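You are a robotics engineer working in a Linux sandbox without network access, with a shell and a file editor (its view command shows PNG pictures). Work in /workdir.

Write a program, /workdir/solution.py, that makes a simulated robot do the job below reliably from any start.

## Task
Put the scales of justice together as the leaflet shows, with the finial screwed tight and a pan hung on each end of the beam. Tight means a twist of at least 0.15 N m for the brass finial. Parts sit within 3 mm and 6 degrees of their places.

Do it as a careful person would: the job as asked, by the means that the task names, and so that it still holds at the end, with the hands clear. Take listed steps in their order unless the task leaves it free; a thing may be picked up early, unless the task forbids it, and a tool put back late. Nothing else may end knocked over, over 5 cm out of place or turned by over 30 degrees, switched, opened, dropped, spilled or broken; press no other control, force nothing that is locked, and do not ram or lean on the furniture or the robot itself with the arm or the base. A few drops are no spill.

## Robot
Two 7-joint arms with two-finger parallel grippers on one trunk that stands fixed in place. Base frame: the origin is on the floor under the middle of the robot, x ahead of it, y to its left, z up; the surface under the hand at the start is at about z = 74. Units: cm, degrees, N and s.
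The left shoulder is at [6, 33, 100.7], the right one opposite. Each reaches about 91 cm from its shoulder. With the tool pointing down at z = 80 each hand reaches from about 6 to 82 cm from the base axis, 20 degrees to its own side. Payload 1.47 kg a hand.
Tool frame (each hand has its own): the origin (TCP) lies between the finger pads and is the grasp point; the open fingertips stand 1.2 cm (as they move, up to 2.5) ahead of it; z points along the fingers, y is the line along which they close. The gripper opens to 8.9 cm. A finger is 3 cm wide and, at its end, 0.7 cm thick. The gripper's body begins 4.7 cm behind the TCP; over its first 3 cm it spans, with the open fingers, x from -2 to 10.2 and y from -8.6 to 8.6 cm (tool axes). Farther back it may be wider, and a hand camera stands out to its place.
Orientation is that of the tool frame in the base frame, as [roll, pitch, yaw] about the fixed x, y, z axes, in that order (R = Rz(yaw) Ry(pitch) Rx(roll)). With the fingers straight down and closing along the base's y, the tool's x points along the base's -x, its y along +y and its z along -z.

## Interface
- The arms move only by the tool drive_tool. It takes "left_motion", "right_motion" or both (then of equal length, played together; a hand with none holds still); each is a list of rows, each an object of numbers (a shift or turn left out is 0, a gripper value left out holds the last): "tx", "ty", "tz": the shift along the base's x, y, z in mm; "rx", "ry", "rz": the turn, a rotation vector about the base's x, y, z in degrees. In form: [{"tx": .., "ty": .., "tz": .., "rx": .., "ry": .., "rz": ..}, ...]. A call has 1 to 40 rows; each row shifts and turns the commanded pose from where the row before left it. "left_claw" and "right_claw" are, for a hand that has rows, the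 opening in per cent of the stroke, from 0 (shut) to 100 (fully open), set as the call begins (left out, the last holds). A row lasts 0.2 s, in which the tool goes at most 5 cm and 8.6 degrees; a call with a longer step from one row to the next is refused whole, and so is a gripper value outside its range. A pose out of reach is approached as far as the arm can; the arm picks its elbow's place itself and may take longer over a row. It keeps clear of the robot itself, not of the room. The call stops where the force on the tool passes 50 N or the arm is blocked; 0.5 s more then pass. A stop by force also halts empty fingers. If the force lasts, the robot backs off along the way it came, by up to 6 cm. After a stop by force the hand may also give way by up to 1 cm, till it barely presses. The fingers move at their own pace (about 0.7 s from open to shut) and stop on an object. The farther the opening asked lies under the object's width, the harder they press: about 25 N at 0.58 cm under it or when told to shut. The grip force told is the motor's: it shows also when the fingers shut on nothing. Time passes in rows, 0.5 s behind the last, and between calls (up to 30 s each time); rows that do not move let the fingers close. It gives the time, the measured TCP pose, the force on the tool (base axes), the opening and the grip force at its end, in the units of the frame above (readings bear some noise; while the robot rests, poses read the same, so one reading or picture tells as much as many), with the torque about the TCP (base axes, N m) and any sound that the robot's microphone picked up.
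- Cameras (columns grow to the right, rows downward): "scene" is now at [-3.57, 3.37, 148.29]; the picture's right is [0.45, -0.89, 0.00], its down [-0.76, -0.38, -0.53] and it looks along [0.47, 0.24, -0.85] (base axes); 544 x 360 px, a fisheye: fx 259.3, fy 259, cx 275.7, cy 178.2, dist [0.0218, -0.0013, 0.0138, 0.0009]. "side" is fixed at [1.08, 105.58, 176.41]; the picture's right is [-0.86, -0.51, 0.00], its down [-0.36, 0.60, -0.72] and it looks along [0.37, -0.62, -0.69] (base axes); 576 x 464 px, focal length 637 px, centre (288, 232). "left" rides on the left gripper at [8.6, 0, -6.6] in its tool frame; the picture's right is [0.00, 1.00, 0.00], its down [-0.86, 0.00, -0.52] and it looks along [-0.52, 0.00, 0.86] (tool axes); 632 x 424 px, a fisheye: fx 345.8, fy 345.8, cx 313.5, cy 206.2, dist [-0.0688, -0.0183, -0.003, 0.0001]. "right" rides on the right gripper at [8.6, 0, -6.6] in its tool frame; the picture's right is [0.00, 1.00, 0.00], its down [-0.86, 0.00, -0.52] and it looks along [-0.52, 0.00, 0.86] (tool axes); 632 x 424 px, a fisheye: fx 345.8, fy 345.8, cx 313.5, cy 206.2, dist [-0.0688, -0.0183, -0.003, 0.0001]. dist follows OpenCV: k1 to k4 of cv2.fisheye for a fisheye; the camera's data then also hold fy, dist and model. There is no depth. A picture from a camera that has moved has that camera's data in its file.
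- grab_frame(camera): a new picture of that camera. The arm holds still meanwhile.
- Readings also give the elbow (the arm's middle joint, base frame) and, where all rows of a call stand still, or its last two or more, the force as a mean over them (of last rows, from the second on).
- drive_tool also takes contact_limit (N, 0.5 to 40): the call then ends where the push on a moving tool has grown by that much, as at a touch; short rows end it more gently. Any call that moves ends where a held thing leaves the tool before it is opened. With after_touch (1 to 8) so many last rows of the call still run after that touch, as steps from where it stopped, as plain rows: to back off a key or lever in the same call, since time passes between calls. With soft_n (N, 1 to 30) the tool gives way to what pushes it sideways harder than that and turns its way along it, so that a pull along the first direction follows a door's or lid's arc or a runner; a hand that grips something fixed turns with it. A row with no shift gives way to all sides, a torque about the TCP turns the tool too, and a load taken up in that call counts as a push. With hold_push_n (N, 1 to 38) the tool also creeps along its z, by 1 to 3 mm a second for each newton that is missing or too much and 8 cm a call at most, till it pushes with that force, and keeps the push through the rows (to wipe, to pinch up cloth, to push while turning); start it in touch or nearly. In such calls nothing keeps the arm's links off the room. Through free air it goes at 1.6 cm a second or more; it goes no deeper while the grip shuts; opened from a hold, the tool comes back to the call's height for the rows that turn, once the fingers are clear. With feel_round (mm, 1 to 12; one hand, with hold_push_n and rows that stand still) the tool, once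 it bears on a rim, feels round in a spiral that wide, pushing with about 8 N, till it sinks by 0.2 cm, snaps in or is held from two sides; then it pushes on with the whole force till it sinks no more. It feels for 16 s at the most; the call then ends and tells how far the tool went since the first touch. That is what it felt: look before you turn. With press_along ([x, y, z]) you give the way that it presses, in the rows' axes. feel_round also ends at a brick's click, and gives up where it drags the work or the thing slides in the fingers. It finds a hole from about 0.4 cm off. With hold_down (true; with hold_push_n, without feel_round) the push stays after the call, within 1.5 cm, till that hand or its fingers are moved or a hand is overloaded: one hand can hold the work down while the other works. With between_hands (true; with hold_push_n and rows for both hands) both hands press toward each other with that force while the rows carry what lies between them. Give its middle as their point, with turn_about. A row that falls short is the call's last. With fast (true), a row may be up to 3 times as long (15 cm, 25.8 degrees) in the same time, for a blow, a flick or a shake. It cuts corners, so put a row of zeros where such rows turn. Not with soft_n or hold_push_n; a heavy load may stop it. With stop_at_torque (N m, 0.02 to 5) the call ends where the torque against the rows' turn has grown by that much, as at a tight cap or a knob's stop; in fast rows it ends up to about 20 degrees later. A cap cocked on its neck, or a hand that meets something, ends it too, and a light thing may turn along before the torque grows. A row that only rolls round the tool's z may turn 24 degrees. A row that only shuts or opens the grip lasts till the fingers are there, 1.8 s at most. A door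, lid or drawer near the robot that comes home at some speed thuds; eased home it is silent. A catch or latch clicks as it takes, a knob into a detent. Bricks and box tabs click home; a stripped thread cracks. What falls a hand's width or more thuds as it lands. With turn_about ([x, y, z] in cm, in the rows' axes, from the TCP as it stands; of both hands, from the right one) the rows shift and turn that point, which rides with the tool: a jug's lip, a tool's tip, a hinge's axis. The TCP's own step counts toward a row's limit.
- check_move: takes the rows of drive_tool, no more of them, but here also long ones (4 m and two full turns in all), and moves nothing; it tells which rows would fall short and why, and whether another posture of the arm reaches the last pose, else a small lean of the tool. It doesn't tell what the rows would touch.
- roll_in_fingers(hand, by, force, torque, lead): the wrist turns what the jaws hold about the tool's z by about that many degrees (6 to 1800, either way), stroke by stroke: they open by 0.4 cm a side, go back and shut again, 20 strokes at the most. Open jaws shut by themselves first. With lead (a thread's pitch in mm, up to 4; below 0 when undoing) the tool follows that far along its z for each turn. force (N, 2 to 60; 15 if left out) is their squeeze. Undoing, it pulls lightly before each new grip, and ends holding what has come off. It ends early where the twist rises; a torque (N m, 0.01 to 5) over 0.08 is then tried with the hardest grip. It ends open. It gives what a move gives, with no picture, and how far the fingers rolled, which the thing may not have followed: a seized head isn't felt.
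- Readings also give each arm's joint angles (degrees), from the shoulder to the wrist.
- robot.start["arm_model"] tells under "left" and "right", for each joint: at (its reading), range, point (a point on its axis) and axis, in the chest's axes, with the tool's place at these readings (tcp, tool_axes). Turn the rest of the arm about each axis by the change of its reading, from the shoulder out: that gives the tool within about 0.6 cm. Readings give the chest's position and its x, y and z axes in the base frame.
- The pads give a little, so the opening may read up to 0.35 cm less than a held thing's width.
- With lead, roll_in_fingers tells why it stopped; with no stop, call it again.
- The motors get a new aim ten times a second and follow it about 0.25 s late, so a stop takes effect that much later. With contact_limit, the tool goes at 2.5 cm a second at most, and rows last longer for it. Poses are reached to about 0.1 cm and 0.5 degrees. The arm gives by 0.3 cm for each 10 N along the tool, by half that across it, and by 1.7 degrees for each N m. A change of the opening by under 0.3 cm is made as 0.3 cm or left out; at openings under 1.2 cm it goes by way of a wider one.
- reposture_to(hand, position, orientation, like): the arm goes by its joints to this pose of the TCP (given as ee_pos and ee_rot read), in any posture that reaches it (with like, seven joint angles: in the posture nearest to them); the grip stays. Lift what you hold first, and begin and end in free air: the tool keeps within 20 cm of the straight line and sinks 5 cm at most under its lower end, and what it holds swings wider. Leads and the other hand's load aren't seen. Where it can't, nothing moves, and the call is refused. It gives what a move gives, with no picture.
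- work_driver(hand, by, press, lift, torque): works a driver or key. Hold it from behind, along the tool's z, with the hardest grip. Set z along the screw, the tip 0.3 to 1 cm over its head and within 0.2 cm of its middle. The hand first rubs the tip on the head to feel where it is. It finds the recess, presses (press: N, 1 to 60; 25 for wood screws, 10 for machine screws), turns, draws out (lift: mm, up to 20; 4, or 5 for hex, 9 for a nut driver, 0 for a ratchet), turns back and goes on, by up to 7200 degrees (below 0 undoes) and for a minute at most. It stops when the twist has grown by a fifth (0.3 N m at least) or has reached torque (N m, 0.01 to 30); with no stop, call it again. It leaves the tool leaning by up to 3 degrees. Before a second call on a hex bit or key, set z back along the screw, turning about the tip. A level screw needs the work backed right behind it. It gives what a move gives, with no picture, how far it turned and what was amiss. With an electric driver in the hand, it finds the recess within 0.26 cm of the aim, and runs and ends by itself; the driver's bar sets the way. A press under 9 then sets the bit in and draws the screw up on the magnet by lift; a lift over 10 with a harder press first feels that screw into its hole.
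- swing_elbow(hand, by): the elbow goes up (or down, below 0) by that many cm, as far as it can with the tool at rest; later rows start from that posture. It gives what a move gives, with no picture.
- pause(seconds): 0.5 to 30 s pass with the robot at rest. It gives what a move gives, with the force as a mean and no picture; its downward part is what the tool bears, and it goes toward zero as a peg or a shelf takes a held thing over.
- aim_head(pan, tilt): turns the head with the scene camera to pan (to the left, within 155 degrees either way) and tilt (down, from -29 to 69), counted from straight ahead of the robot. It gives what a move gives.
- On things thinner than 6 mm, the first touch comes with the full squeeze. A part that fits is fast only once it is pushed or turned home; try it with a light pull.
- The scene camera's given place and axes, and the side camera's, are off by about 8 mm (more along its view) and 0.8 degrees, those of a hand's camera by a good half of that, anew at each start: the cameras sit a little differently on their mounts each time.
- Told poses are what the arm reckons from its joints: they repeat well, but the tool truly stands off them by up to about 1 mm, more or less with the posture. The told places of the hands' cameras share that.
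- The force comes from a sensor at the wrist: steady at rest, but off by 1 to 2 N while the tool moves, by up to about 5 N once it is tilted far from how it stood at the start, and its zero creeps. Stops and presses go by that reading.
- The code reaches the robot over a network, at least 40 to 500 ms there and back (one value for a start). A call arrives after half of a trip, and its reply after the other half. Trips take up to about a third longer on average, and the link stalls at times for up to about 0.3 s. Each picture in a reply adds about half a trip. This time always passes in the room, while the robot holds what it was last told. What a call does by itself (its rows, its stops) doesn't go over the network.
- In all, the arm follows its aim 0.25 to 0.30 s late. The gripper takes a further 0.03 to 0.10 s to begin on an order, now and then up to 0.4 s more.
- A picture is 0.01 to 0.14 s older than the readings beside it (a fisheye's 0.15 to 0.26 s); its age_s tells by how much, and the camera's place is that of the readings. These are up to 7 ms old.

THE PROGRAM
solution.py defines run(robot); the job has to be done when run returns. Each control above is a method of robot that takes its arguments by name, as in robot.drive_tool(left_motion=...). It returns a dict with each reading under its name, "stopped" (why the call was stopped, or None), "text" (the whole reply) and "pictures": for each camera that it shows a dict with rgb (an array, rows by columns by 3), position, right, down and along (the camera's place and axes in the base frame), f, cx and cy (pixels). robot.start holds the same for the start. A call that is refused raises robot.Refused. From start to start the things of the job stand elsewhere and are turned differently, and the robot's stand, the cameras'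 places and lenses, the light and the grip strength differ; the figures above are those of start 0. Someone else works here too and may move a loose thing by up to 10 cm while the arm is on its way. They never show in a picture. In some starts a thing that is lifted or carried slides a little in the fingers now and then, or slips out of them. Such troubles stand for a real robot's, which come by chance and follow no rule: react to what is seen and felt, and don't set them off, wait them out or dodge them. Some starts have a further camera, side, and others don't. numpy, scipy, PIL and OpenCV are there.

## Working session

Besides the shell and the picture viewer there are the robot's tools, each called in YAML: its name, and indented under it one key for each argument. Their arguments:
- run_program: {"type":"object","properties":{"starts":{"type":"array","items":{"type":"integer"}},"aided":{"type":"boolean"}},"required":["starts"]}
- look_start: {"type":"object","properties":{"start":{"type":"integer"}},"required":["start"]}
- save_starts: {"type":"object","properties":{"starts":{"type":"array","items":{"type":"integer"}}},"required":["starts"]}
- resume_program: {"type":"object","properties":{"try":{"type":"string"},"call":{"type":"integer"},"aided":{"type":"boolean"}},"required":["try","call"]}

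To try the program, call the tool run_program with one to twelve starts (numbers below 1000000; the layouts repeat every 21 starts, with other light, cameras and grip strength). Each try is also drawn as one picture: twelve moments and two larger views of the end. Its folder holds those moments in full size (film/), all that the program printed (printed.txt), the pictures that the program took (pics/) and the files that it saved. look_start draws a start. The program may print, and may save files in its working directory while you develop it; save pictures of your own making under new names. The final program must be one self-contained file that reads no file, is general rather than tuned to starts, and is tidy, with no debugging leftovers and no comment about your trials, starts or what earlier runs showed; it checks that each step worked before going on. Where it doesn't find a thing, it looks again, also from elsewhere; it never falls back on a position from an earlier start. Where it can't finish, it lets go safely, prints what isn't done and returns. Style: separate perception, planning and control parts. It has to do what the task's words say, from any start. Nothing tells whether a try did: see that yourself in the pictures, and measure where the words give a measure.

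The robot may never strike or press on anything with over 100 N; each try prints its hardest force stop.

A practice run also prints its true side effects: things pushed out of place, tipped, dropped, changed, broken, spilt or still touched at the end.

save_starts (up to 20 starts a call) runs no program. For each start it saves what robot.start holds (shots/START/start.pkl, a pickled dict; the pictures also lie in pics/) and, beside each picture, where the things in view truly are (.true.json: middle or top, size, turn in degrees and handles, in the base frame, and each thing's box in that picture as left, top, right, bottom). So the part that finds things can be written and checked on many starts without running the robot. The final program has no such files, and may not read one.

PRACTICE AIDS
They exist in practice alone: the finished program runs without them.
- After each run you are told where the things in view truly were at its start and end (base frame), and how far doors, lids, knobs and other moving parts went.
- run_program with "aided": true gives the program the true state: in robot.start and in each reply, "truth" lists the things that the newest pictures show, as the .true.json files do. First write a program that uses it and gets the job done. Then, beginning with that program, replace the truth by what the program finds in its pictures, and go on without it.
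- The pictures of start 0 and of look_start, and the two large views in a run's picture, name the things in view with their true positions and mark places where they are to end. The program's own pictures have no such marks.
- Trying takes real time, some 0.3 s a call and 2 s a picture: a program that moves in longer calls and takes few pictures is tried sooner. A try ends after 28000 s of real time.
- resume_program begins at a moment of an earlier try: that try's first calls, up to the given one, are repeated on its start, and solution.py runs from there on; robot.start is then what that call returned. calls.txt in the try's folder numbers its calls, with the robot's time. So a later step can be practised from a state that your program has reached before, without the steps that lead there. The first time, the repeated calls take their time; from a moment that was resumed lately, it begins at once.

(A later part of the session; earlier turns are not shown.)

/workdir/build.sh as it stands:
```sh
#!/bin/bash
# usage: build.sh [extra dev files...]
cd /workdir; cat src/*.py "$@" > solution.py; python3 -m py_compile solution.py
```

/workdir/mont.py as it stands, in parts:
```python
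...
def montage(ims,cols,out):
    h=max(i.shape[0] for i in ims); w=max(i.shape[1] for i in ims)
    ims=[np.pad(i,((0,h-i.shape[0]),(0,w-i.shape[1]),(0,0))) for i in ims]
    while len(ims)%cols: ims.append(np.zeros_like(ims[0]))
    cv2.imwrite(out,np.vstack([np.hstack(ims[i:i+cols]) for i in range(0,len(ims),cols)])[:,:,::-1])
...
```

```bash
cd /workdir && ls runs/028_start78/pics | grep png | awk '{printf "%s ",$0}'; echo; grep -n "" runs/028_start78/calls.txt | sed -n 330,420p | cut -d: -f2 | awk '{printf "%s:%s:%s  ",$1,$2,$4}'; cat mont.py; cat log.py
```

```text
000_left.png 000_right.png 000_scene.png 000_side.png 010_right.png 013_right.png 017_right.png 024_left.png 028_left.png 032_left.png 037_left.png 046_left.png 049_left.png 059_left.png 067_right.png 071_right.png 078_right.png 085_right.png 093_left.png 102_left.png 106_left.png 109_left.png 116_right.png 120_right.png 123_right.png 129_right.png 132_right.png 136_right.png 141_right.png 147_left.png 150_left.png 153_left.png 157_left.png 164_right.png 171_right.png 177_right.png 182_right.png 185_right.png 188_right.png 194_left.png 197_left.png 200_left.png 205_left.png 211_left.png 215_left.png 221_left.png 228_right.png 234_right.png 238_right.png 244_right.png 251_left.png 265_left.png 268_left.png 274_left.png 279_left.png 282_left.png 285_left.png 291_left.png 294_left.png 301_left.png 305_left.png 309_left.png 313_left.png 323_left.png 327_left.png 330_left.png 333_left.png 336_left.png 339_left.png 343_left.png 349_right.png 352_right.png 355_right.png 361_right.png 364_right.png 367_right.png 372_right.png 377_left.png 380_left.png 383_left.png 387_left.png 390_left.png 393_left.png 396_left.png 401_left.png 409_left.png 412_left.png 415_left.png 420_right.png 423_right.png 427_right.png 432_right.png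 435_right.png 438_right.png 443_right.png 448_left.png 451_left.png 455_left.png 458_left.png 461_left.png 464_left.png 467_left.png 472_right.png 475_right.png 479_right.png 484_right.png 487_right.png 490_right.png 495_right.png 500_left.png 503_left.png 506_left.png 510_left.png 513_left.png 516_left.png 519_left.png 524_right.png 527_right.png 530_right.png 536_right.png 539_right.png 542_right.png 547_right.png 552_left.png 555_left.png 558_left.png 561_left.png 565_left.png 568_left.png 571_left.png 576_right.png 579_right.png 582_right.png 587_right.png 590_right.png 593_right.png 599_right.png 604_left.png 607_left.png 610_left.png 613_left.png 
330:912.5:grab_frame  331:915.0:drive_tool  332:916.1:pause  333:916.2:grab_frame  334:919.5:drive_tool  335:920.6:pause  336:920.8:grab_frame  337:923.8:drive_tool  338:924.9:pause  339:925.1:grab_frame  340:958.0:drive_tool  341:959.2:pause  342:959.4:grab_frame  343:962.4:drive_tool  344:963.6:pause  345:963.7:grab_frame  346:966.8:drive_tool  347:967.9:pause  348:968.0:grab_frame  349:987.9:drive_tool  350:991.6:drive_tool  351:992.8:pause  352:992.9:grab_frame  353:994.2:drive_tool  354:998.3:drive_tool  355:999.6:drive_tool  356:1003.0:drive_tool  357:1004.6:drive_tool  358:1009.1:drive_tool  359:1010.3:pause  360:1010.5:grab_frame  361:1014.5:drive_tool  362:1015.7:pause  363:1015.8:grab_frame  364:1022.1:drive_tool  365:1023.2:pause  366:1023.4:grab_frame  367:1027.2:drive_tool  368:1028.9:reposture_to  369:1033.0:drive_tool  370:1034.2:pause  371:1034.3:grab_frame  372:1037.5:drive_tool  373:1038.7:pause  374:1038.8:grab_frame  375:1045.1:drive_tool  376:1046.2:pause  377:1046.4:grab_frame  378:1057.9:drive_tool  379:1059.5:reposture_to  380:1062.2:drive_tool  381:1063.4:pause  382:1063.5:grab_frame  383:1066.2:drive_tool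  384:1067.3:pause  385:1067.4:grab_frame  386:1072.0:drive_tool  387:1073.2:pause  388:1073.3:grab_frame  389:1078.2:drive_tool  390:1080.0:reposture_to  391:1084.4:drive_tool  392:1085.5:pause  393:1085.6:grab_frame  394:1090.1:drive_tool  395:1091.0:reposture_to  396:1092.9:drive_tool  397:1094.1:pause  398:1094.2:grab_frame  399:1096.7:drive_tool  400:1097.8:pause  401:1098.0:grab_frame  402:1101.2:drive_tool  403:1102.3:pause  404:1102.5:grab_frame  405:1105.5:drive_tool  406:1106.7:pause  407:1106.8:grab_frame  408:1128.1:drive_tool  409:1129.2:pause  410:1129.4:grab_frame  411:1133.4:drive_tool  412:1134.6:pause  413:1134.7:grab_frame  414:1141.0:drive_tool  415:1142.1:pause  416:1142.2:grab_frame  417:1146.1:drive_tool  418:1147.6:reposture_to  419:1151.8:drive_tool  420:1152.9:pause  import sys,pickle,cv2,numpy as np
def montage(ims,cols,out):
    h=max(i.shape[0] for i in ims); w=max(i.shape[1] for i in ims)
    ims=[np.pad(i,((0,h-i.shape[0]),(0,w-i.shape[1]),(0,0))) for i in ims]
    while len(ims)%cols: ims.append(np.zeros_like(ims[0]))
    cv2.imwrite(out,np.vstack([np.hstack(ims[i:i+cols]) for i in range(0,len(ims),cols)])[:,:,::-1])
def zoom(im,k,box=None):
    if box: im=im[max(0,box[1]):box[3],max(0,box[0]):box[2]]
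    return cv2.resize(im,None,fx=k,fy=k,interpolation=cv2.INTER_CUBIC)


# ---- development logging ----
import sys,pickle,time,os,traceback
np.set_printoptions(precision=2,suppress=True,linewidth=200)
def _snap(job):
    sc=job.scene
    return dict(parts=[(p.kind,p.pose,p.perched) for p in sc.parts],mounted=list(sc.mounted),held=sc.held and (sc.held.kind,sc.held.pose),leaflet=sc.leaflet and sc.leaflet.pose,
      cal=(sc.calibration.mean.copy(),sc.calibration.information.copy(),sc.calibrated),fallen=set(sc.fallen),grasp=job.grasp and tuple(job.grasp),tight=job.tight,hand=job.hand)
_call=Hands.call; _TRUTH=[]
def _logged(self,control,**a):
    self.n=getattr(self,'n',0)+1
    try: r=_call(self,control,**a)
    except Trouble as e: print('   #%d REFUSED'%self.n,e); raise
    if r.get('truth') and len([t for t in r['truth'] if t['name']!='leaflet'])==6: _TRUTH[:]=r['truth']
    if control in('pause','grab_frame'): return r
    h=a.get('hand') or ('left' if 'left_motion' in a else 'right')
    o={k:(len(v) if k.endswith('motion') else np.round(v,1).tolist() if k!='hand' else v) for k,v in a.items() if k not in('like','orientation')}
    extra=' | '.join(l for l in r['text'].split('\n') if l and not l.startswith(('left_','right_','chest','head','time_s','truth','[','{')))[:400] if (r['stopped'] or control!='drive_tool' or 'feel_round' in a) else ''
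    print('   #%d t=%.0f %s %s -> p%s r%s F%s T%s w%.2f J%s %s'%(self.n,r['time_s'],control[:5],o,r[h+'_ee_pos'],r[h+'_ee_rot'],r[h+'_contact_force'],r[h+'_wrist_torque'][2],r[h+'_grip_width'],np.round(r[h+'_joint angles']).astype(int).tolist(),extra),flush=True)
    return r
Hands.call=_logged
_picture=Hands.picture
def _pic(self,hand):
    self.last_picture=_picture(self,hand); return self.last_picture
Hands.picture=_pic
_view=Job.view
def _v(self):
    v=_view(self); self.nv=getattr(self,'nv',0)+1
    p=dict(self.hands.last_picture); p['rgb']=cv2.imencode('.png',np.ascontiguousarray(p['rgb']))[1]
    pickle.dump(dict(picture=p,hand=self.hand,tool=self.tool,opening=self.hands.opening(self.hand),state=_snap(self),truth=self.hands.readings.get('truth'),call=self.hands.n),open('view%03d.pkl'%self.nv,'wb'))
    print('  view',self.nv,'call',self.hands.n); return v
Job.view=_v
def _wrap(cls,name,fmt):
    f=getattr(cls,name)
    def g(self,*a,**k):
        t=time.time(); r=f(self,*a,**k); print('  %s (%.1fs) %s'%(name,time.time()-t,fmt(self,a,r)),flush=True); return r
    setattr(cls,name,g)
def _p(T): return '%s yaw %.1f lean %.1f'%(T[:3,3],heading(T),lean(T))
_wrap(Scene,'survey',lambda s,a,r:'; '.join(p.kind+' '+_p(p.pose) for p in s.parts+[s.leaflet] if p)+' cal %s'%s.calibration.mean)
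_wrap(Scene,'search',lambda s,a,r:'; '.join(p.kind+' '+_p(p.pose)+' perched %s fit %.2f'%(p.perched,p.fit) for p in s.parts))
_wrap(Scene,'_confirm',lambda s,a,r:'%s %s %s fit %.2f rise %.2f'%(a[0].kind,r,_p(a[0].pose),a[0].fit,a[0].rise))
_wrap(Scene,'locate_held',lambda s,a,r:'%s in tool %s fit %.2f'%(_p(s.held.pose),(inv(a[0].tool)@s.held.pose)[:3,3],s.held.fit))
_wrap(Scene,'deviation',lambda s,a,r:'%s %s fit %.2f'%(s.mounted[a[0]][0],r is not None and _p(r),_FIT[0]))
_mv=lambda s,a,r: r and '%s cost %.1f %s w%.2f tool %s tilt %.0f -> %s %s'%(a[0].kind,r.cost,r.hand,r.grasp.width,r.tool[:3,3],180-lean(r.tool),'seat' if r.site.rest is None else 'table',_p(r.site.pose))
_wrap(Planner,'choose',_mv); _wrap(Planner,'drag',_mv)
_wrap(Planner,'route',lambda s,a,r:'to %s: %s'%(a[3][:3,3],r is not None and len(r)))
_wrap(Planner,'workable',lambda s,a,r:'%s %s'%(_p(a[0].pose),r))
_wrap(Handler,'lower',lambda s,a,r:'%s over %.2f'%(s.scene.held.kind,r))
_FIT=[0]; _adjust=adjust
def adjust(bodies,*a,**k):
    _adjust(bodies,*a,**k); _FIT[0]=bodies[0].fit
_print=print
_attempt=Job.attempt
def _att(self,action,*a):
    def act(*a):
        try: action(*a)
        except (ValueError,cv2.error): print('BUG',traceback.format_exc()); raise
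    return _attempt(self,act,*a)
Job.attempt=_att
def run(robot):
    real=sys.stdout; sys.stdout=open('out.txt','w')
    try: Job(robot).work()
    except Exception: print(traceback.format_exc())
    sys.stdout.close(); sys.stdout=real
    print(' | '.join(l.strip().replace('the ','').replace(' has left fingers',' DROP') for l in open('out.txt') if not l.startswith('  ') and ' sits ' not in l and 'is home' not in l)[:1500])
    if _TRUTH:
        pl=[t for t in _TRUTH if 'plinth' in t['name']][0]; P=inv(shift(*pl['centre'][:2],74)@turn(Z,pl['yaw'])); worst=[0,0]
        for t in _TRUTH:
            k=t['name'].split()[-1]
            if k not in('column','beam','finial','pan'): continue
            c=apply(P,t['centre']); g=(8.5*np.sign(c[0])*(k=='pan'),0,dict(column=8.5,beam=15.2,finial=16.9,pan=11.8)[k])
            worst=np.maximum(worst,[np.linalg.norm(c-g),max(t['tilt'],abs((t['yaw']-pl['yaw']+90)%180-90)*(k in('pan','beam')))])
        print('VERDICT','OK' if worst[0]<.3 and worst[1]<6 else 'FAIL',worst)
```

```bash
cd /workdir && python3 - <<'E'
from mont import *
n="285_left 291_left 294_left 301_left 305_left 309_left 313_left 323_left 327_left 330_left 333_left 336_left 339_left 343_left 349_right 352_right 387_left 390_left 393_left 401_left".split()
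ims=[]
for k in n:
    im=cv2.imread(f'runs/028_start78/pics/{k}.png')[:,:,::-1].copy(); im=cv2.resize(im,None,fx=.75,fy=.75,interpolation=cv2.INTER_AREA)
    cv2.putText(im,k,(5,18),0,.6,(255,0,0),2); ims.append(im)
montage(ims,4,'v/a.png')
E
./build.sh log.py
```

```text
(no output)
```

View /workdir/v/a.png

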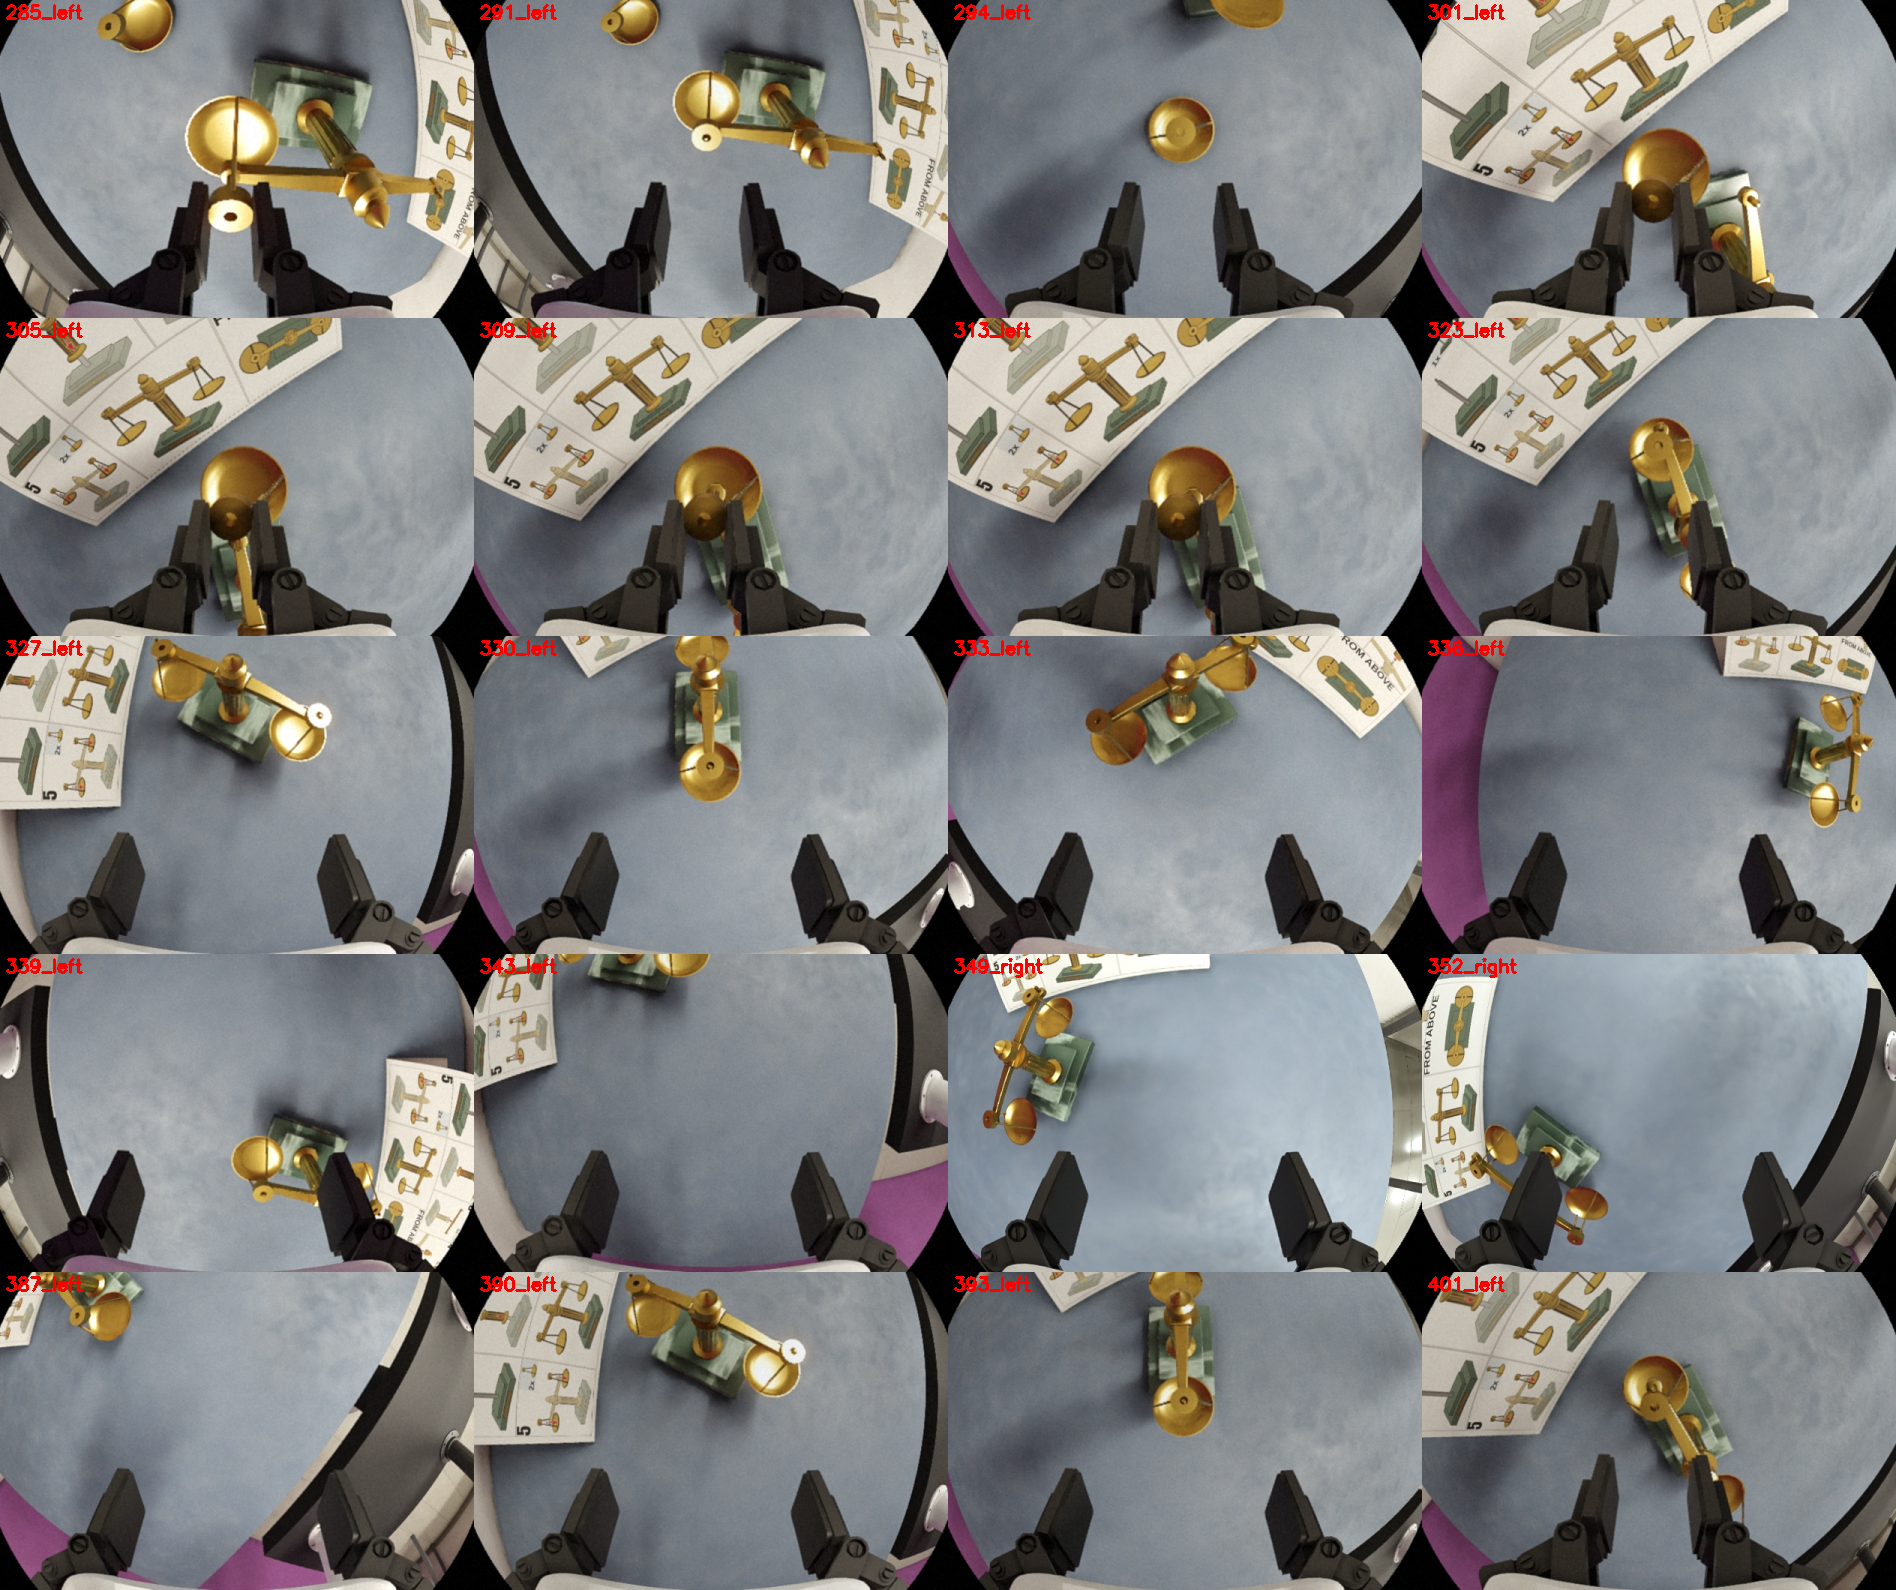

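run_program:
  starts: [78]
  aided: true

```text
start 78: the program ran to its end; ended at 938 s after 348 calls; force stops 0; side effects: none; picture: runs/029_start78/film.png
truly, at the start (base frame, cm): marble plinth middle [69.3, 12.2, 82.2], turned 162.0 degrees; reeded column middle [71.0, 24.1, 79.5], turned -61.0 degrees; balance beam middle [77.9, -5.5, 75.2], turned 85.0 degrees; hanging pan middle [54.0, 25.7, 78.3], turned 164.0 degrees; hanging pan middle [57.1, -7.7, 78.3], turned 79.0 degrees; brass finial middle [58.1, 6.1, 75.2], turned -75.0 degrees
truly, at the end (base frame, cm): marble plinth middle [69.3, 12.3, 82.2], turned 162.0 degrees; reeded column middle [69.3, 12.2, 82.5], turned -86.0 degrees; balance beam middle [69.3, 12.3, 89.2], turned -19.0 degrees; hanging pan middle [77.3, 9.5, 85.8], turned 161.0 degrees; hanging pan middle [61.3, 15.0, 85.8], turned 159.0 degrees; brass finial middle [69.3, 12.3, 90.9], turned -175.0 degrees
pan is not seen in its place | fingers closed to 2.5 cm where pan should be | fingers closed to 2.5 cm where pan should be | The scales are put together.
VERDICT OK [0.19 3.  ]
```

```bash
cd /workdir && sed -n 200,480p src/d_scene.py
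```

```text
        tried = poses @ twist(chance.normal(size=(chains, 6)) * sizes * (chance.random((chains, 6)) < 0.4))
        gains = np.maximum(inside(tried) - scores, 0)
        poses[gains > 0], scores = tried[gains > 0], scores + gains
    found, tree = [], cKDTree(shape.cloud)
    for T in poses[np.argsort(-scores)[:min(120, np.sum(scores > 0))]] @ shift(*-shape.middle):
        if all(tree.query(apply(inv(other) @ T, shape.corners))[0].max() > 0.7 for other in found):
            found.append(T)
    return found[:8]


def stay_heading(T, views, screens, span):
    """A pan's pose turned about its axis, by up to span degrees, till its two thin stays lie on lines in the views."""
    angles = np.arange(-span, span + 1)
    turned, bare = T @ turn(Z, angles), Shape(SHAPES["pan"].solids[:2])
    stays = [(np.linspace(cone.a, cone.b, 24)[2:-2], np.tile(cone.axes[2], (20, 1))) for cone in SHAPES["pan"].solids[2:]]
    points, along = joined(stays)
    points, along = apply(turned, points), apply(pose(turned[:, :3, :3]), along)
    merit = 0
    for view in views:
        eye = view.pose[:3, 3]
        across = unit(np.cross(along, points - eye)) * (0.13 + 0.005 * np.linalg.norm(points - eye, axis=-1, keepdims=True))
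        left, middle, right = (view.sample(view.smooth, view.project(points + side * across)) for side in (-1, 0, 1))
        dark, bright = np.minimum(left, right) - middle, middle - np.maximum(left, right)
        contrast = np.linalg.norm(np.maximum(dark, 0) + 0.4 * np.maximum(bright, 0), axis=-1)
        seen = view.shows(view.project(points))
        for shape, place in [(bare, T), view.fingers] + screens:
            seen &= ~shape.hides(apply(inv(place), eye), apply(inv(place), points.reshape(-1, 3))).reshape(seen.shape)
        merit = merit + (np.sqrt(np.maximum(contrast - 4, 0)) * seen).sum(1)
    merit = np.convolve(merit, (0.7, 1, 0.7), "same")
    return turned[np.argmax(merit * (1 + 0.3 * np.exp(-(angles / 20) ** 2)))] if merit.max() > 50 else T


def fit_near(kind, T, frame, doubt, views, screens):
    """A part fitted close to a pose, and its body. A pan is then turned by its stays and fitted again."""
    bodies = [Body(Thing(kind, T).pieces, frame, doubt) for _ in range(3)]
    for body, reaches in zip(bodies, ((10, 6, 3, 2, 2), (5, 3, 2, 2), (2, 2, 2))):
        adjust([body], views, screens, reaches)
    body = max(bodies, key=lambda body: body.support)
    if kind == "pan":
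        T = stay_heading(body.motion @ T, views, screens, 25)
        body = Body(Thing(kind, T).pieces, frame, doubt)
        adjust([body], views, screens, (2, 2))
    return body.motion @ T, body


def find_leaflet(views, table):
    """The leaflet, by its lower edge: it covers the table behind that, but not before it or beside it."""
    step = 0.5
    spots = np.stack(np.meshgrid(np.arange(60, 104, step), np.arange(-50, 75, step), table, indexing="ij"), -1)[:, :, 0]
    covered, count = 0, 0.5
    for view in views:
        pixels = view.project(spots)
        seen = view.shows(pixels) * view.sample(Clues(view, None).clear.astype(np.float32), pixels / COARSE)
        covered, count = covered + seen * (1 - 2 * view.sample(view.maps["table"], pixels)), count + seen
    span = np.arange(-26, 26.1, step)
    offsets = np.stack(np.meshgrid(span, span, 0, indexing="ij"), -1)[:, :, 0]
    best, leaflet = 0.4, None
    for yaw in np.arange(-30, 31, 1.5):
        depth, aside, _ = np.moveaxis(apply(turn(Z, -yaw), offsets), -1, 0)
        beyond = np.abs(aside) - LEAFLET_WIDTH / 2
        kernel = (np.abs(depth) < 1.5) * np.where(beyond < 0, np.sign(depth), -3.0 * (beyond < 3) * (depth > 0))
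        scores = cv2.filter2D((covered / count).astype(np.float32), -1, kernel / np.abs(kernel).sum(),
                              borderType=cv2.BORDER_CONSTANT)
        if scores.max() > best:
            spot = spots[np.unravel_index(scores.argmax(), scores.shape)]
            best, leaflet = scores.max(), Thing("leaflet", shift(*spot) @ turn(Z, yaw))
    return leaflet


# ---------------------------------------------------------------------------
# Perception: the scene as far as it is known
# ---------------------------------------------------------------------------

GOOD_FIT = 0.4           # the least share of a part's outline that has to lie on edges
FAIR_FIT = 0.5           # a held part that fits less well than this is tried in other attitudes
SURE_FIT = 0.68          # a fallen part that fits less well than this may be perched
IN_HAND_DOUBT = (0.5, 0.15, 0.5, 0.015, 0.15, 0.04)
IN_HAND_STEPS = np.diag([0.4, 0, 0.4, 0, 0.08, 0])[[0, 2, 4]]
IN_HAND_SWINGS = np.setdiff1d(np.arange(-42, 43, 7), 0)


class Scene:
    def __init__(self):
        self.calibration = Calibration()
        self.calibrated = False
        self.leaflet = None
        self.parts = []          # what stands or lies on the table
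        self.held = None         # the part in the working hand
        self.mounted = []        # shared with the plinth, and kept while that is lost from sight
        self.fallen = set()      # kinds that may rest in any way

    @property
    def plinth(self):
        return next((part for part in self.parts if part.kind == "plinth"), None)

    @property
    def missing(self):
        kinds = list(PARTS)
        for kind in [part.kind for part in self.others()] + [kind for kind, _ in self.mounted]:
            kinds.remove(kind)
        return kinds

    def others(self, *things):
        return [part for part in self.parts + [self.held] if part and part not in things]

    def screens(self, thing):
        """All that may cover a thing in a picture, with what is mounted on it."""
        return screens_of(self.others(thing)) + screens_of([thing])[1:]

    def survey(self, views):
        """Find the leaflet and all parts afresh. The first survey also calibrates the cameras."""
        self.parts = []
        self.leaflet = self.leaflet or find_leaflet(views, self.calibration.table)
        for _ in range(3):
            found = self._detect(views)
            if found and not self.calibrated:
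                self._calibrate(found, views)
            for thing in found:
                self._confirm(thing, [thing.pose], views)
            self.fallen.update(self.missing)

    def search(self, views, hints):
        """Look for fallen parts in any attitude, such as on the plinth. Hints are likely (kind, pose) pairs."""
        for part in self.others(self.plinth):
            if part.kind in self.fallen and part.fit < SURE_FIT:
                self.parts.remove(part)
                hints = hints + [(part.kind, part.pose)]
        clues = [Clues(view, self.leaflet) for view in views]
        for kind in self.missing:
            for clue in clues:
                clue.explain(screens_of(self.others(self.plinth)) + screens_of([self.plinth])[1:])
            for place in brass_places(clues, self.plinth):
                low = np.maximum(place - 12, (0, -99, self.calibration.table))
                starts = poses_within(kind, *brass_field(clues, self.plinth, low, place + 12, 0.3))
                starts += [T for hinted, T in hints if hinted == kind and np.linalg.norm(T[:3, 3] - place) < 12]
                near = sorted((view for view in views if view.shows(view.project(place))),
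                              key=lambda view: np.linalg.norm(view.pose[:3, 3] - place))[:7]
                if starts and near:
                    self.parts.append(Thing(kind, starts[0], perched=True))
                    if self._confirm(self.parts[-1], starts, near):
                        break

    def forget(self, thing):
        """Give up what was known of a part; it may have fallen."""
        self.parts = [part for part in self.parts if part is not thing]
        self.held = None if self.held is thing else self.held
        self.fallen.add(thing.kind)

    def update(self, view):
        """Forget the parts that a view shows to be gone, and find them if it shows where they went."""
        clue = Clues(view, self.leaflet)
        for part in list(self.parts):
            if view.shows(view.project(part.middle)):
                clue.explain(self.screens(part))
                score, free, whole = clue.weigh(part.kind, part.pose)
                if free > max(0.4 * whole, 40) and score < 0.05 * free:
                    self.parts.remove(part)
        if self.missing:
            for thing in self._detect([view]):
                self._confirm(thing, [thing.pose], [view])

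    def locate(self, thing, views, rise=FIXED):
        """Measure a part closely; it is forgotten if it does not fit."""
        if thing not in self.parts:
            return False
        slid = match(thing.kind, [thing.pose], [Clues(views[-1], self.leaflet, self.screens(thing))], 0).pose
        starts = [thing.pose, slid] if apart(slid, thing.pose)[0] > 0.4 else [thing.pose]
        return self._confirm(thing, starts, views, rise)

    def locate_plinth(self, views):
        """Measure the plinth closely against this camera, and how far the beam has turned in its play."""
        plinth = self.plinth
        if not self.locate(plinth, views, rise=0.1):
            return False
        for index, (kind, offset) in enumerate(self.mounted):
            deviation = self.deviation(index, views) if kind == "beam" else None
            if deviation is not None:
                self.mounted[index] = kind, offset @ turn(Z, heading(deviation))
                return self._confirm(plinth, [plinth.pose], views, 0.1)
        return True

    def locate_held(self, view):
        """Measure how the held part sits in the fingers; if it fits badly, it may have swung between the pads."""
        held, screens, fits = self.held, screens_of(self.parts), []
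        pads = view.tool @ shift(z=1.5)
        nudged = nudge_match(held.kind, held.pose, Clues(view, self.leaflet, screens), pads, IN_HAND_STEPS)
        for starts in ((held.pose, nudged), pads @ turn(Y, IN_HAND_SWINGS) @ inv(pads) @ held.pose):
            fits += [fit_near(held.kind, start, pads, IN_HAND_DOUBT, [view], screens) for start in starts]
            T, body = max(fits, key=lambda fit: fit[1].support)
            if body.fit > FAIR_FIT:
                break
        held.pose, held.fit = T if body.fit >= GOOD_FIT else held.pose, body.fit

    def deviation(self, index, views):
        """How far a mounted part is seen from its seat, as a pose in the seat's frame, or None."""
        kind, offset = self.mounted[index]
        seat = shift(z=self.plinth.rise) @ self.plinth.pose @ offset
        tilt, spin = {"pan": (0.04, 0.2), "beam": (0.01, 0.1)}.get(kind, (0.01, FIXED))
        doubt = (0.05, 0.05, 0.5, tilt, tilt, spin)
        screens = self.screens(self.plinth)
        del screens[index - len(self.mounted)]
        T, body = fit_near(kind, seat, seat @ shift(z=BOSS_BOTTOM * (kind == "pan")), doubt, views,
                           screens + screens_of([self.plinth])[:1])
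        return inv(seat) @ T if body.fit > GOOD_FIT else None

    def _calibrate(self, things, views):
        prior = self.calibration.information
        for reaches in ((12, 8, 5, 3), (4, 2, 2)):
            self.calibration.information = prior
            bodies = [thing.body() for thing in things]
            adjust(bodies, views, (), reaches, learn=True)
            for thing, body in zip(things, bodies):
                thing.pose = body.motion @ thing.pose
        self.leaflet = find_leaflet(views, self.calibration.table) or self.leaflet
        self.calibrated = True

    def _confirm(self, thing, starts, views, rise=FIXED):
        """Fit a part to the edges in the views from the best of some poses, or forget it."""
        screens, fits = screens_of(self.others(thing)), []
        for start in starts:
            thing.pose = start
            for reaches in ((10, 6, 3), (3, 2, 2)):
                body = thing.body(rise)
                adjust([body], views, screens, reaches)
                risen = 0 if thing.perched else (body.motion @ thing.pose - thing.pose)[2, 3]
                thing.pose = shift(z=-risen) @ body.motion @ thing.pose
                if thing.kind == "pan" and reaches[0] > 3:
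                    thing.pose = stay_heading(thing.pose, views, screens, 90)
            fits.append((body.support * body.fit, body.fit, risen, thing.pose))
        _, thing.fit, thing.rise, thing.pose = max(fits, key=lambda fit: fit[0])
        if thing.fit < GOOD_FIT:
            self.parts.remove(thing)
        return thing.fit >= GOOD_FIT

    def _detect(self, views):
        """Find what is missing among the blobs that nothing known accounts for."""
        clues = [Clues(view, self.leaflet) for view in views]
        found = []
        for colour in ("marble", "brass"):
            kinds = [kind for kind in RESTS if colour_of(kind) == colour]
            if not set(kinds) & set(self.missing):
                continue
            for clue in clues:
                clue.explain(screens_of(self.others()))
            spots = [spot for clue in clues for spot in clue.spots(colour, self.calibration.table + 1.5)]
            tried, finds = [], []
            for _, spot in sorted(spots, key=lambda pair: -pair[0])[:30]:
                if all(np.linalg.norm(spot - other) > 2.5 for other in tried):
                    tried.append(spot)
                    finds.append(max(self._readings(kinds, spot, clues), key=lambda find: find.score))
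            taken = [part.cloud for part in self.parts]
            for find in sorted(finds, key=lambda find: -find.score):
                thing = Thing(find.kind, find.pose)
                if find.fill > 0.35 and all(cKDTree(cloud).query(thing.cloud)[0].min() > 0.3 for cloud in taken):
                    taken.append(thing.cloud)
                    if find.kind in self.missing:
                        self._enter(thing, clues)
                        found.append(thing)
        return found

    def _readings(self, kinds, spot, clues):
        """The best fit at a spot of each kind in each of its likely rests."""
        for kind in kinds:
            for attitude, yaws in RESTS[kind][:None if kind in self.fallen else 1 + (kind == "finial")]:
                place = shift(*spot[:2], self.calibration.table) @ turn(Z, np.array(yaws)) @ resting(kind, attitude)
                yield match(kind, place, clues, 0.2 if self.calibrated else 0.8)

    def _enter(self, thing, clues):
        """Take up a found part. The plinth is turned so that what is mounted on it shows."""
        def shown(T):
            return sum(clue.weigh(kind, T @ offset)[0] for kind, offset in self.mounted for clue in clues)

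        if thing.kind == "plinth":
            thing.mounted = self.mounted
            thing.pose = max(thing.pose @ symmetries("plinth"), key=shown)
        self.parts.append(thing)
```

```bash
cd /workdir && grep -n "sits\|not seen\|fingers closed" runs/029_start78/out.txt; n=$(grep -n "not seen in its place" runs/029_start78/out.txt | head -1 | cut -d: -f1); sed -n "$((n-75)),$((n+3))p" runs/029_start78/out.txt | cut -c1-250
```

```text
61:the column sits 0.5 mm and 0.0 degrees from its place
93:the beam sits 1.0 mm and 0.2 degrees from its place
126:the finial sits 0.7 mm and 0.4 degrees from its place
196:the pan sits 1.4 mm and 1.5 degrees from its place
255:the pan is not seen in its place
268:the fingers closed to 2.5 cm where the pan should be
358:the fingers closed to 2.5 cm where the pan should be
484:the pan sits 0.6 mm and 0.3 degrees from its place
502:the pan sits 0.5 mm and 2.3 degrees from its place
504:the pan sits 0.8 mm and 0.2 degrees from its place
   #117 t=416 drive {'left_motion': 4, 'contact_limit': 6.0} -> p[61.41, 15.1, 93.94] r[-179.3, 0.2, 70.6] F[-0.3, 0.0, -0.3] T0.01 w2.21 J[26, 24, -11, 90, 5, 67, 85] 
  view 25 call 119
  locate_held (0.3s) [61.3  14.88 83.5 ] yaw -18.3 lean 0.3 in tool [-0.23  0.09 10.45] fit 0.75
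  _confirm (0.1s) plinth True [69.33 12.17 73.98] yaw 161.7 lean 0.0 fit 0.77 rise 0.02
  deviation (0.1s) beam [ 0.02 -0.    0.01] yaw 0.2 lean 0.4 fit 0.73
  _confirm (0.1s) plinth True [69.33 12.17 73.98] yaw 161.5 lean 0.0 fit 0.78 rise 0.02
   #120 t=419 drive {'left_motion': 1, 'contact_limit': 6.0} -> p[61.42, 15.12, 93.95] r[-179.3, 0.2, 70.6] F[-0.4, 0.1, -0.2] T0.01 w2.21 J[26, 24, -11, 90, 5, 67, 85] 
   #121 t=422 drive {'left_motion': 13, 'contact_limit': 3.0} -> p[61.28, 15.01, 92.35] r[-179.6, 0.0, 70.6] F[-2.3, -1.3, -0.5] T0.01 w2.21 J[27, 24, -11, 93, 5, 64, 86] left joints allow a turn about the tool's z of: [290.0, -120.0] | stopped in ro
  lower (2.8s) pan over 0.46
   #122 t=423 drive {'left_motion': 1, 'left_claw': 40.4} -> p[61.35, 15.17, 92.38] r[-179.6, 0.0, 70.6] F[-0.4, -0.1, 0.1] T0.0 w3.60 J[27, 24, -11, 93, 5, 64, 85] 
   #123 t=426 drive {'left_motion': 10} -> p[61.37, 15.14, 100.35] r[-179.5, 0.0, 70.6] F[-0.3, 0.2, 0.0] T0.0 w3.60 J[26, 22, -11, 83, 4, 76, 86] 
  view 26 call 125
  _confirm (0.1s) plinth True [69.32 12.16 73.98] yaw 161.5 lean 0.0 fit 0.73 rise -0.06
  deviation (0.1s) beam [-0.    0.02 -0.07] yaw 0.2 lean 0.4 fit 0.83
  _confirm (0.1s) plinth True [69.32 12.17 73.98] yaw 161.3 lean 0.0 fit 0.74 rise -0.06
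  deviation (0.1s) pan [-0.07  0.01 -0.12] yaw -1.3 lean 0.7 fit 0.80
the pan sits 1.4 mm and 1.5 degrees from its place
  choose (9.1s) pan cost 8.7 left w2.20 tool [53.03 26.26 83.95] tilt 25 -> seat [77.39  9.48 81.43] yaw -18.5 lean 0.0
  route (0.1s) to [50.14 28.01 91.2 ]: 41
   #126 t=441 drive {'left_motion': 19} -> p[50.1, 28.04, 91.14] r[179.9, -24.9, -31.3] F[-0.2, -0.1, 0.3] T0.06 w3.60 J[21, -13, -17, 148, 20, 23, -44] 
  view 27 call 128
  _confirm (0.1s) pan True [53.95 25.68 73.98] yaw 163.5 lean 0.0 fit 0.93 rise 0.00
   #129 t=444 drive {'left_motion': 1} -> p[50.55, 27.78, 90.3] r[180.0, -24.9, -31.4] F[-0.5, -0.2, 0.2] T0.06 w3.60 J[22, -11, -17, 148, 22, 22, -46] 
   #130 t=448 drive {'left_motion': 17, 'contact_limit': 6.0} -> p[53.09, 26.25, 83.97] r[180.0, -24.9, -31.4] F[-0.5, 0.0, 0.2] T0.06 w3.60 J[27, 5, -17, 142, 47, 14, -65] 
   #131 t=449 drive {'left_motion': 1, 'left_claw': 0.0} -> p[53.14, 26.21, 84.12] r[-179.9, -25.1, -31.7] F[-0.1, -0.5, 2.7] T0.04 w2.21 J[26, 4, -17, 142, 47, 14, -66] 
  route (0.1s) to [80.55 14.93 94.  ]: 34
   #132 t=453 drive {'left_motion': 14} -> p[80.62, 14.94, 94.13] r[-179.9, -24.9, -33.5] F[-0.4, 0.2, -0.1] T0.04 w2.16 J[18, 48, -12, 60, 23, 51, -33] 
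  view 28 call 134
  locate_held (0.3s) [81.25 13.76 83.93] yaw -6.9 lean 4.1 in tool [-3.14  0.66  9.67] fit 0.87
  _confirm (0.2s) plinth True [69.15 12.26 73.98] yaw 161.4 lean 0.0 fit 0.75 rise -0.07
  deviation (0.1s) beam [ 0.01 -0.   -0.03] yaw -0.0 lean 0.2 fit 0.62
  _confirm (0.1s) plinth True [69.15 12.26 73.98] yaw 161.4 lean 0.0 fit 0.74 rise -0.07
   #135 t=456 drive {'left_motion': 4, 'contact_limit': 6.0} -> p[80.32, 15.23, 94.16] r[-175.6, -24.8, -46.9] F[-0.3, 0.1, -0.3] T0.05 w2.03 J[16, 47, -9, 61, 22, 51, -46] 
   #136 t=460 drive {'left_motion': 14, 'contact_limit': 6.0} -> p[78.48, 9.64, 94.22] r[-175.5, -24.8, -46.9] F[-0.3, 0.2, -0.4] T0.05 w2.03 J[22, 45, -9, 64, 20, 49, -40] 
  view 29 call 138
  locate_held (1.1s) [80.29  8.32 83.98] yaw -15.9 lean 6.9 in tool [-2.27  0.38 10.2 ] fit 0.72
  _confirm (0.1s) plinth True [69.23 12.28 73.98] yaw 161.5 lean 0.0 fit 0.81 rise -0.01
  deviation (0.0s) beam False fit 0.29
   #139 t=464 drive {'left_motion': 1, 'contact_limit': 6.0} -> p[78.73, 9.57, 94.46] r[-177.6, -18.3, -48.5] F[-0.3, -0.1, -0.3] T0.04 w2.03 J[20, 55, -10, 44, 17, 65, -38] 
   #140 t=466 drive {'left_motion': 7, 'contact_limit': 6.0} -> p[76.5, 10.28, 94.45] r[-177.5, -18.3, -48.5] F[-0.2, 0.2, -0.7] T0.04 w2.03 J[21, 46, -10, 60, 17, 59, -40] 
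  view 30 call 142
  locate_held (0.3s) [77.25  9.53 84.02] yaw -18.4 lean 0.2 in tool [-2.27  0.39 10.22] fit 0.74
  _confirm (0.1s) plinth True [69.24 12.24 73.98] yaw 161.7 lean 0.0 fit 0.83 rise -0.02
  deviation (0.0s) beam [-0.    0.   -0.06] yaw 0.2 lean 0.1 fit 0.60
  _confirm (0.1s) plinth True [69.25 12.23 73.98] yaw 161.6 lean 0.0 fit 0.82 rise -0.02
   #143 t=469 drive {'left_motion': 4, 'contact_limit': 6.0} -> p[76.51, 10.29, 93.85] r[-177.5, -18.3, -48.0] F[-0.3, 0.0, -0.4] T0.05 w2.03 J[22, 46, -10, 60, 17, 58, -39] 
  view 31 call 145
  locate_held (0.3s) [77.25  9.55 83.44] yaw -17.8 lean 0.3 in tool [-2.29  0.4  10.22] fit 0.69
  _confirm (0.1s) plinth True [69.22 12.25 73.98] yaw 161.5 lean 0.0 fit 0.88 rise -0.04
  deviation (0.0s) beam [-0.01  0.    0.  ] yaw -0.0 lean 0.0 fit 0.60
  _confirm (0.1s) plinth True [69.22 12.25 73.98] yaw 161.5 lean 0.0 fit 0.89 rise -0.04
   #146 t=472 drive {'left_motion': 1, 'contact_limit': 6.0} -> p[76.53, 10.29, 93.84] r[-177.3, -17.8, -48.6] F[-0.3, 0.0, -0.3] T0.05 w2.03 J[22, 46, -10, 60, 17, 59, -39] 
   #147 t=475 drive {'left_motion': 13, 'contact_limit': 3.0} -> p[76.59, 10.3, 91.92] r[-177.4, -17.8, -48.5] F[-0.2, -0.1, 1.0] T0.06 w2.03 J[22, 47, -10, 62, 17, 56, -40] left joints allow a turn about the tool's z of: [150.0, -230.0] | stopped in
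  lower (3.6s) pan over 0.06
   #148 t=476 drive {'left_motion': 1, 'left_claw': 40.4} -> p[76.59, 10.3, 91.91] r[-177.4, -17.8, -48.5] F[-0.3, -0.1, 0.4] T0.06 w3.55 J[22, 47, -10, 62, 17, 56, -40] 
   #149 t=479 drive {'left_motion': 10} -> p[74.64, 11.93, 99.57] r[-177.3, -17.9, -48.5] F[-0.4, 0.0, 0.2] T0.05 w3.55 J[21, 39, -10, 63, 16, 63, -39] 
  view 32 call 151
  _confirm (0.1s) plinth True [69.25 12.25 73.98] yaw 161.5 lean 0.0 fit 0.64 rise -0.03
  deviation (0.0s) beam [ 0.01 -0.01 -0.19] yaw 0.2 lean 0.2 fit 0.66
  _confirm (0.1s) plinth True [69.31 12.22 73.98] yaw 161.6 lean 0.0 fit 0.63 rise 0.02
  deviation (0.1s) pan [-0.06 -0.06 -0.05] yaw -5.7 lean 0.4 fit 0.81
   #152 t=482 drive {'left_motion': 1, 'left_claw': 100.0} -> p[74.64, 11.91, 99.54] r[-177.4, -17.8, -48.5] F[-0.4, 0.0, 0.2] T0.05 w8.88 J[21, 39, -10, 63, 16, 63, -39] 
  route (0.0s) to [ 66.88  26.01 100.18]: 19
   #153 t=485 drive {'left_motion': 8} -> p[66.8, 26.0, 100.17] r[-179.7, -30.2, -80.0] F[0.0, 0.1, 0.3] T0.06 w8.88 J[-4, 23, 0, 86, 32, 70, -95] 
  view 33 call 155
  route (0.0s) to [ 56.16  17.01 100.18]: 28
   #156 t=489 drive {'left_motion': 11} -> p[56.08, 16.97, 100.09] r[-179.8, -30.3, -19.8] F[-0.3, 0.2, 0.1] T0.03 w8.88 J[15, -8, 3, 133, 3, 26, -4] 
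  view 34 call 158
  route (0.0s) to [ 58.59   3.22 100.18]: 30
   #159 t=493 drive {'left_motion': 11} -> p[58.62, 3.21, 100.18] r[179.8, -30.2, 40.3] F[-0.2, 0.3, -0.1] T-0.03 w8.88 J[33, 20, 8, 90, -35, 68, 94] 
  view 35 call 161
  _confirm (0.3s) plinth True [69.32 12.24 73.98] yaw 161.1 lean 0.0 fit 0.72 rise -0.03
  deviation (0.2s) beam [ 0.03 -0.01 -0.02] yaw -0.1 lean 0.2 fit 0.88
  _confirm (0.3s) plinth True [69.32 12.24 73.98] yaw 161.1 lean 0.0 fit 0.72 rise -0.03
  deviation (0.2s) pan [ 0.05  0.01 -0.04] yaw -7.2 lean 0.1 fit 0.90
the pan is not seen in its place
  choose (8.5s) pan cost 8.7 left w2.20 tool [76.47 10.   91.36] tilt 25 -> seat [77.39  9.56 81.43] yaw -18.3 lean 0.0
   #162 t=506 drive {'left_motion': 1, 'left_claw': 40.4} -> p[58.58, 3.19, 100.16] r[179.8, -30.2, 40.2] F[-0.5, -0.1, 0.2] T-0.02 w3.60 J[33, 20, 8, 90, -35, 68, 94] 
  route (0.1s) to [73.41 11.46 98.6 ]: 32
```

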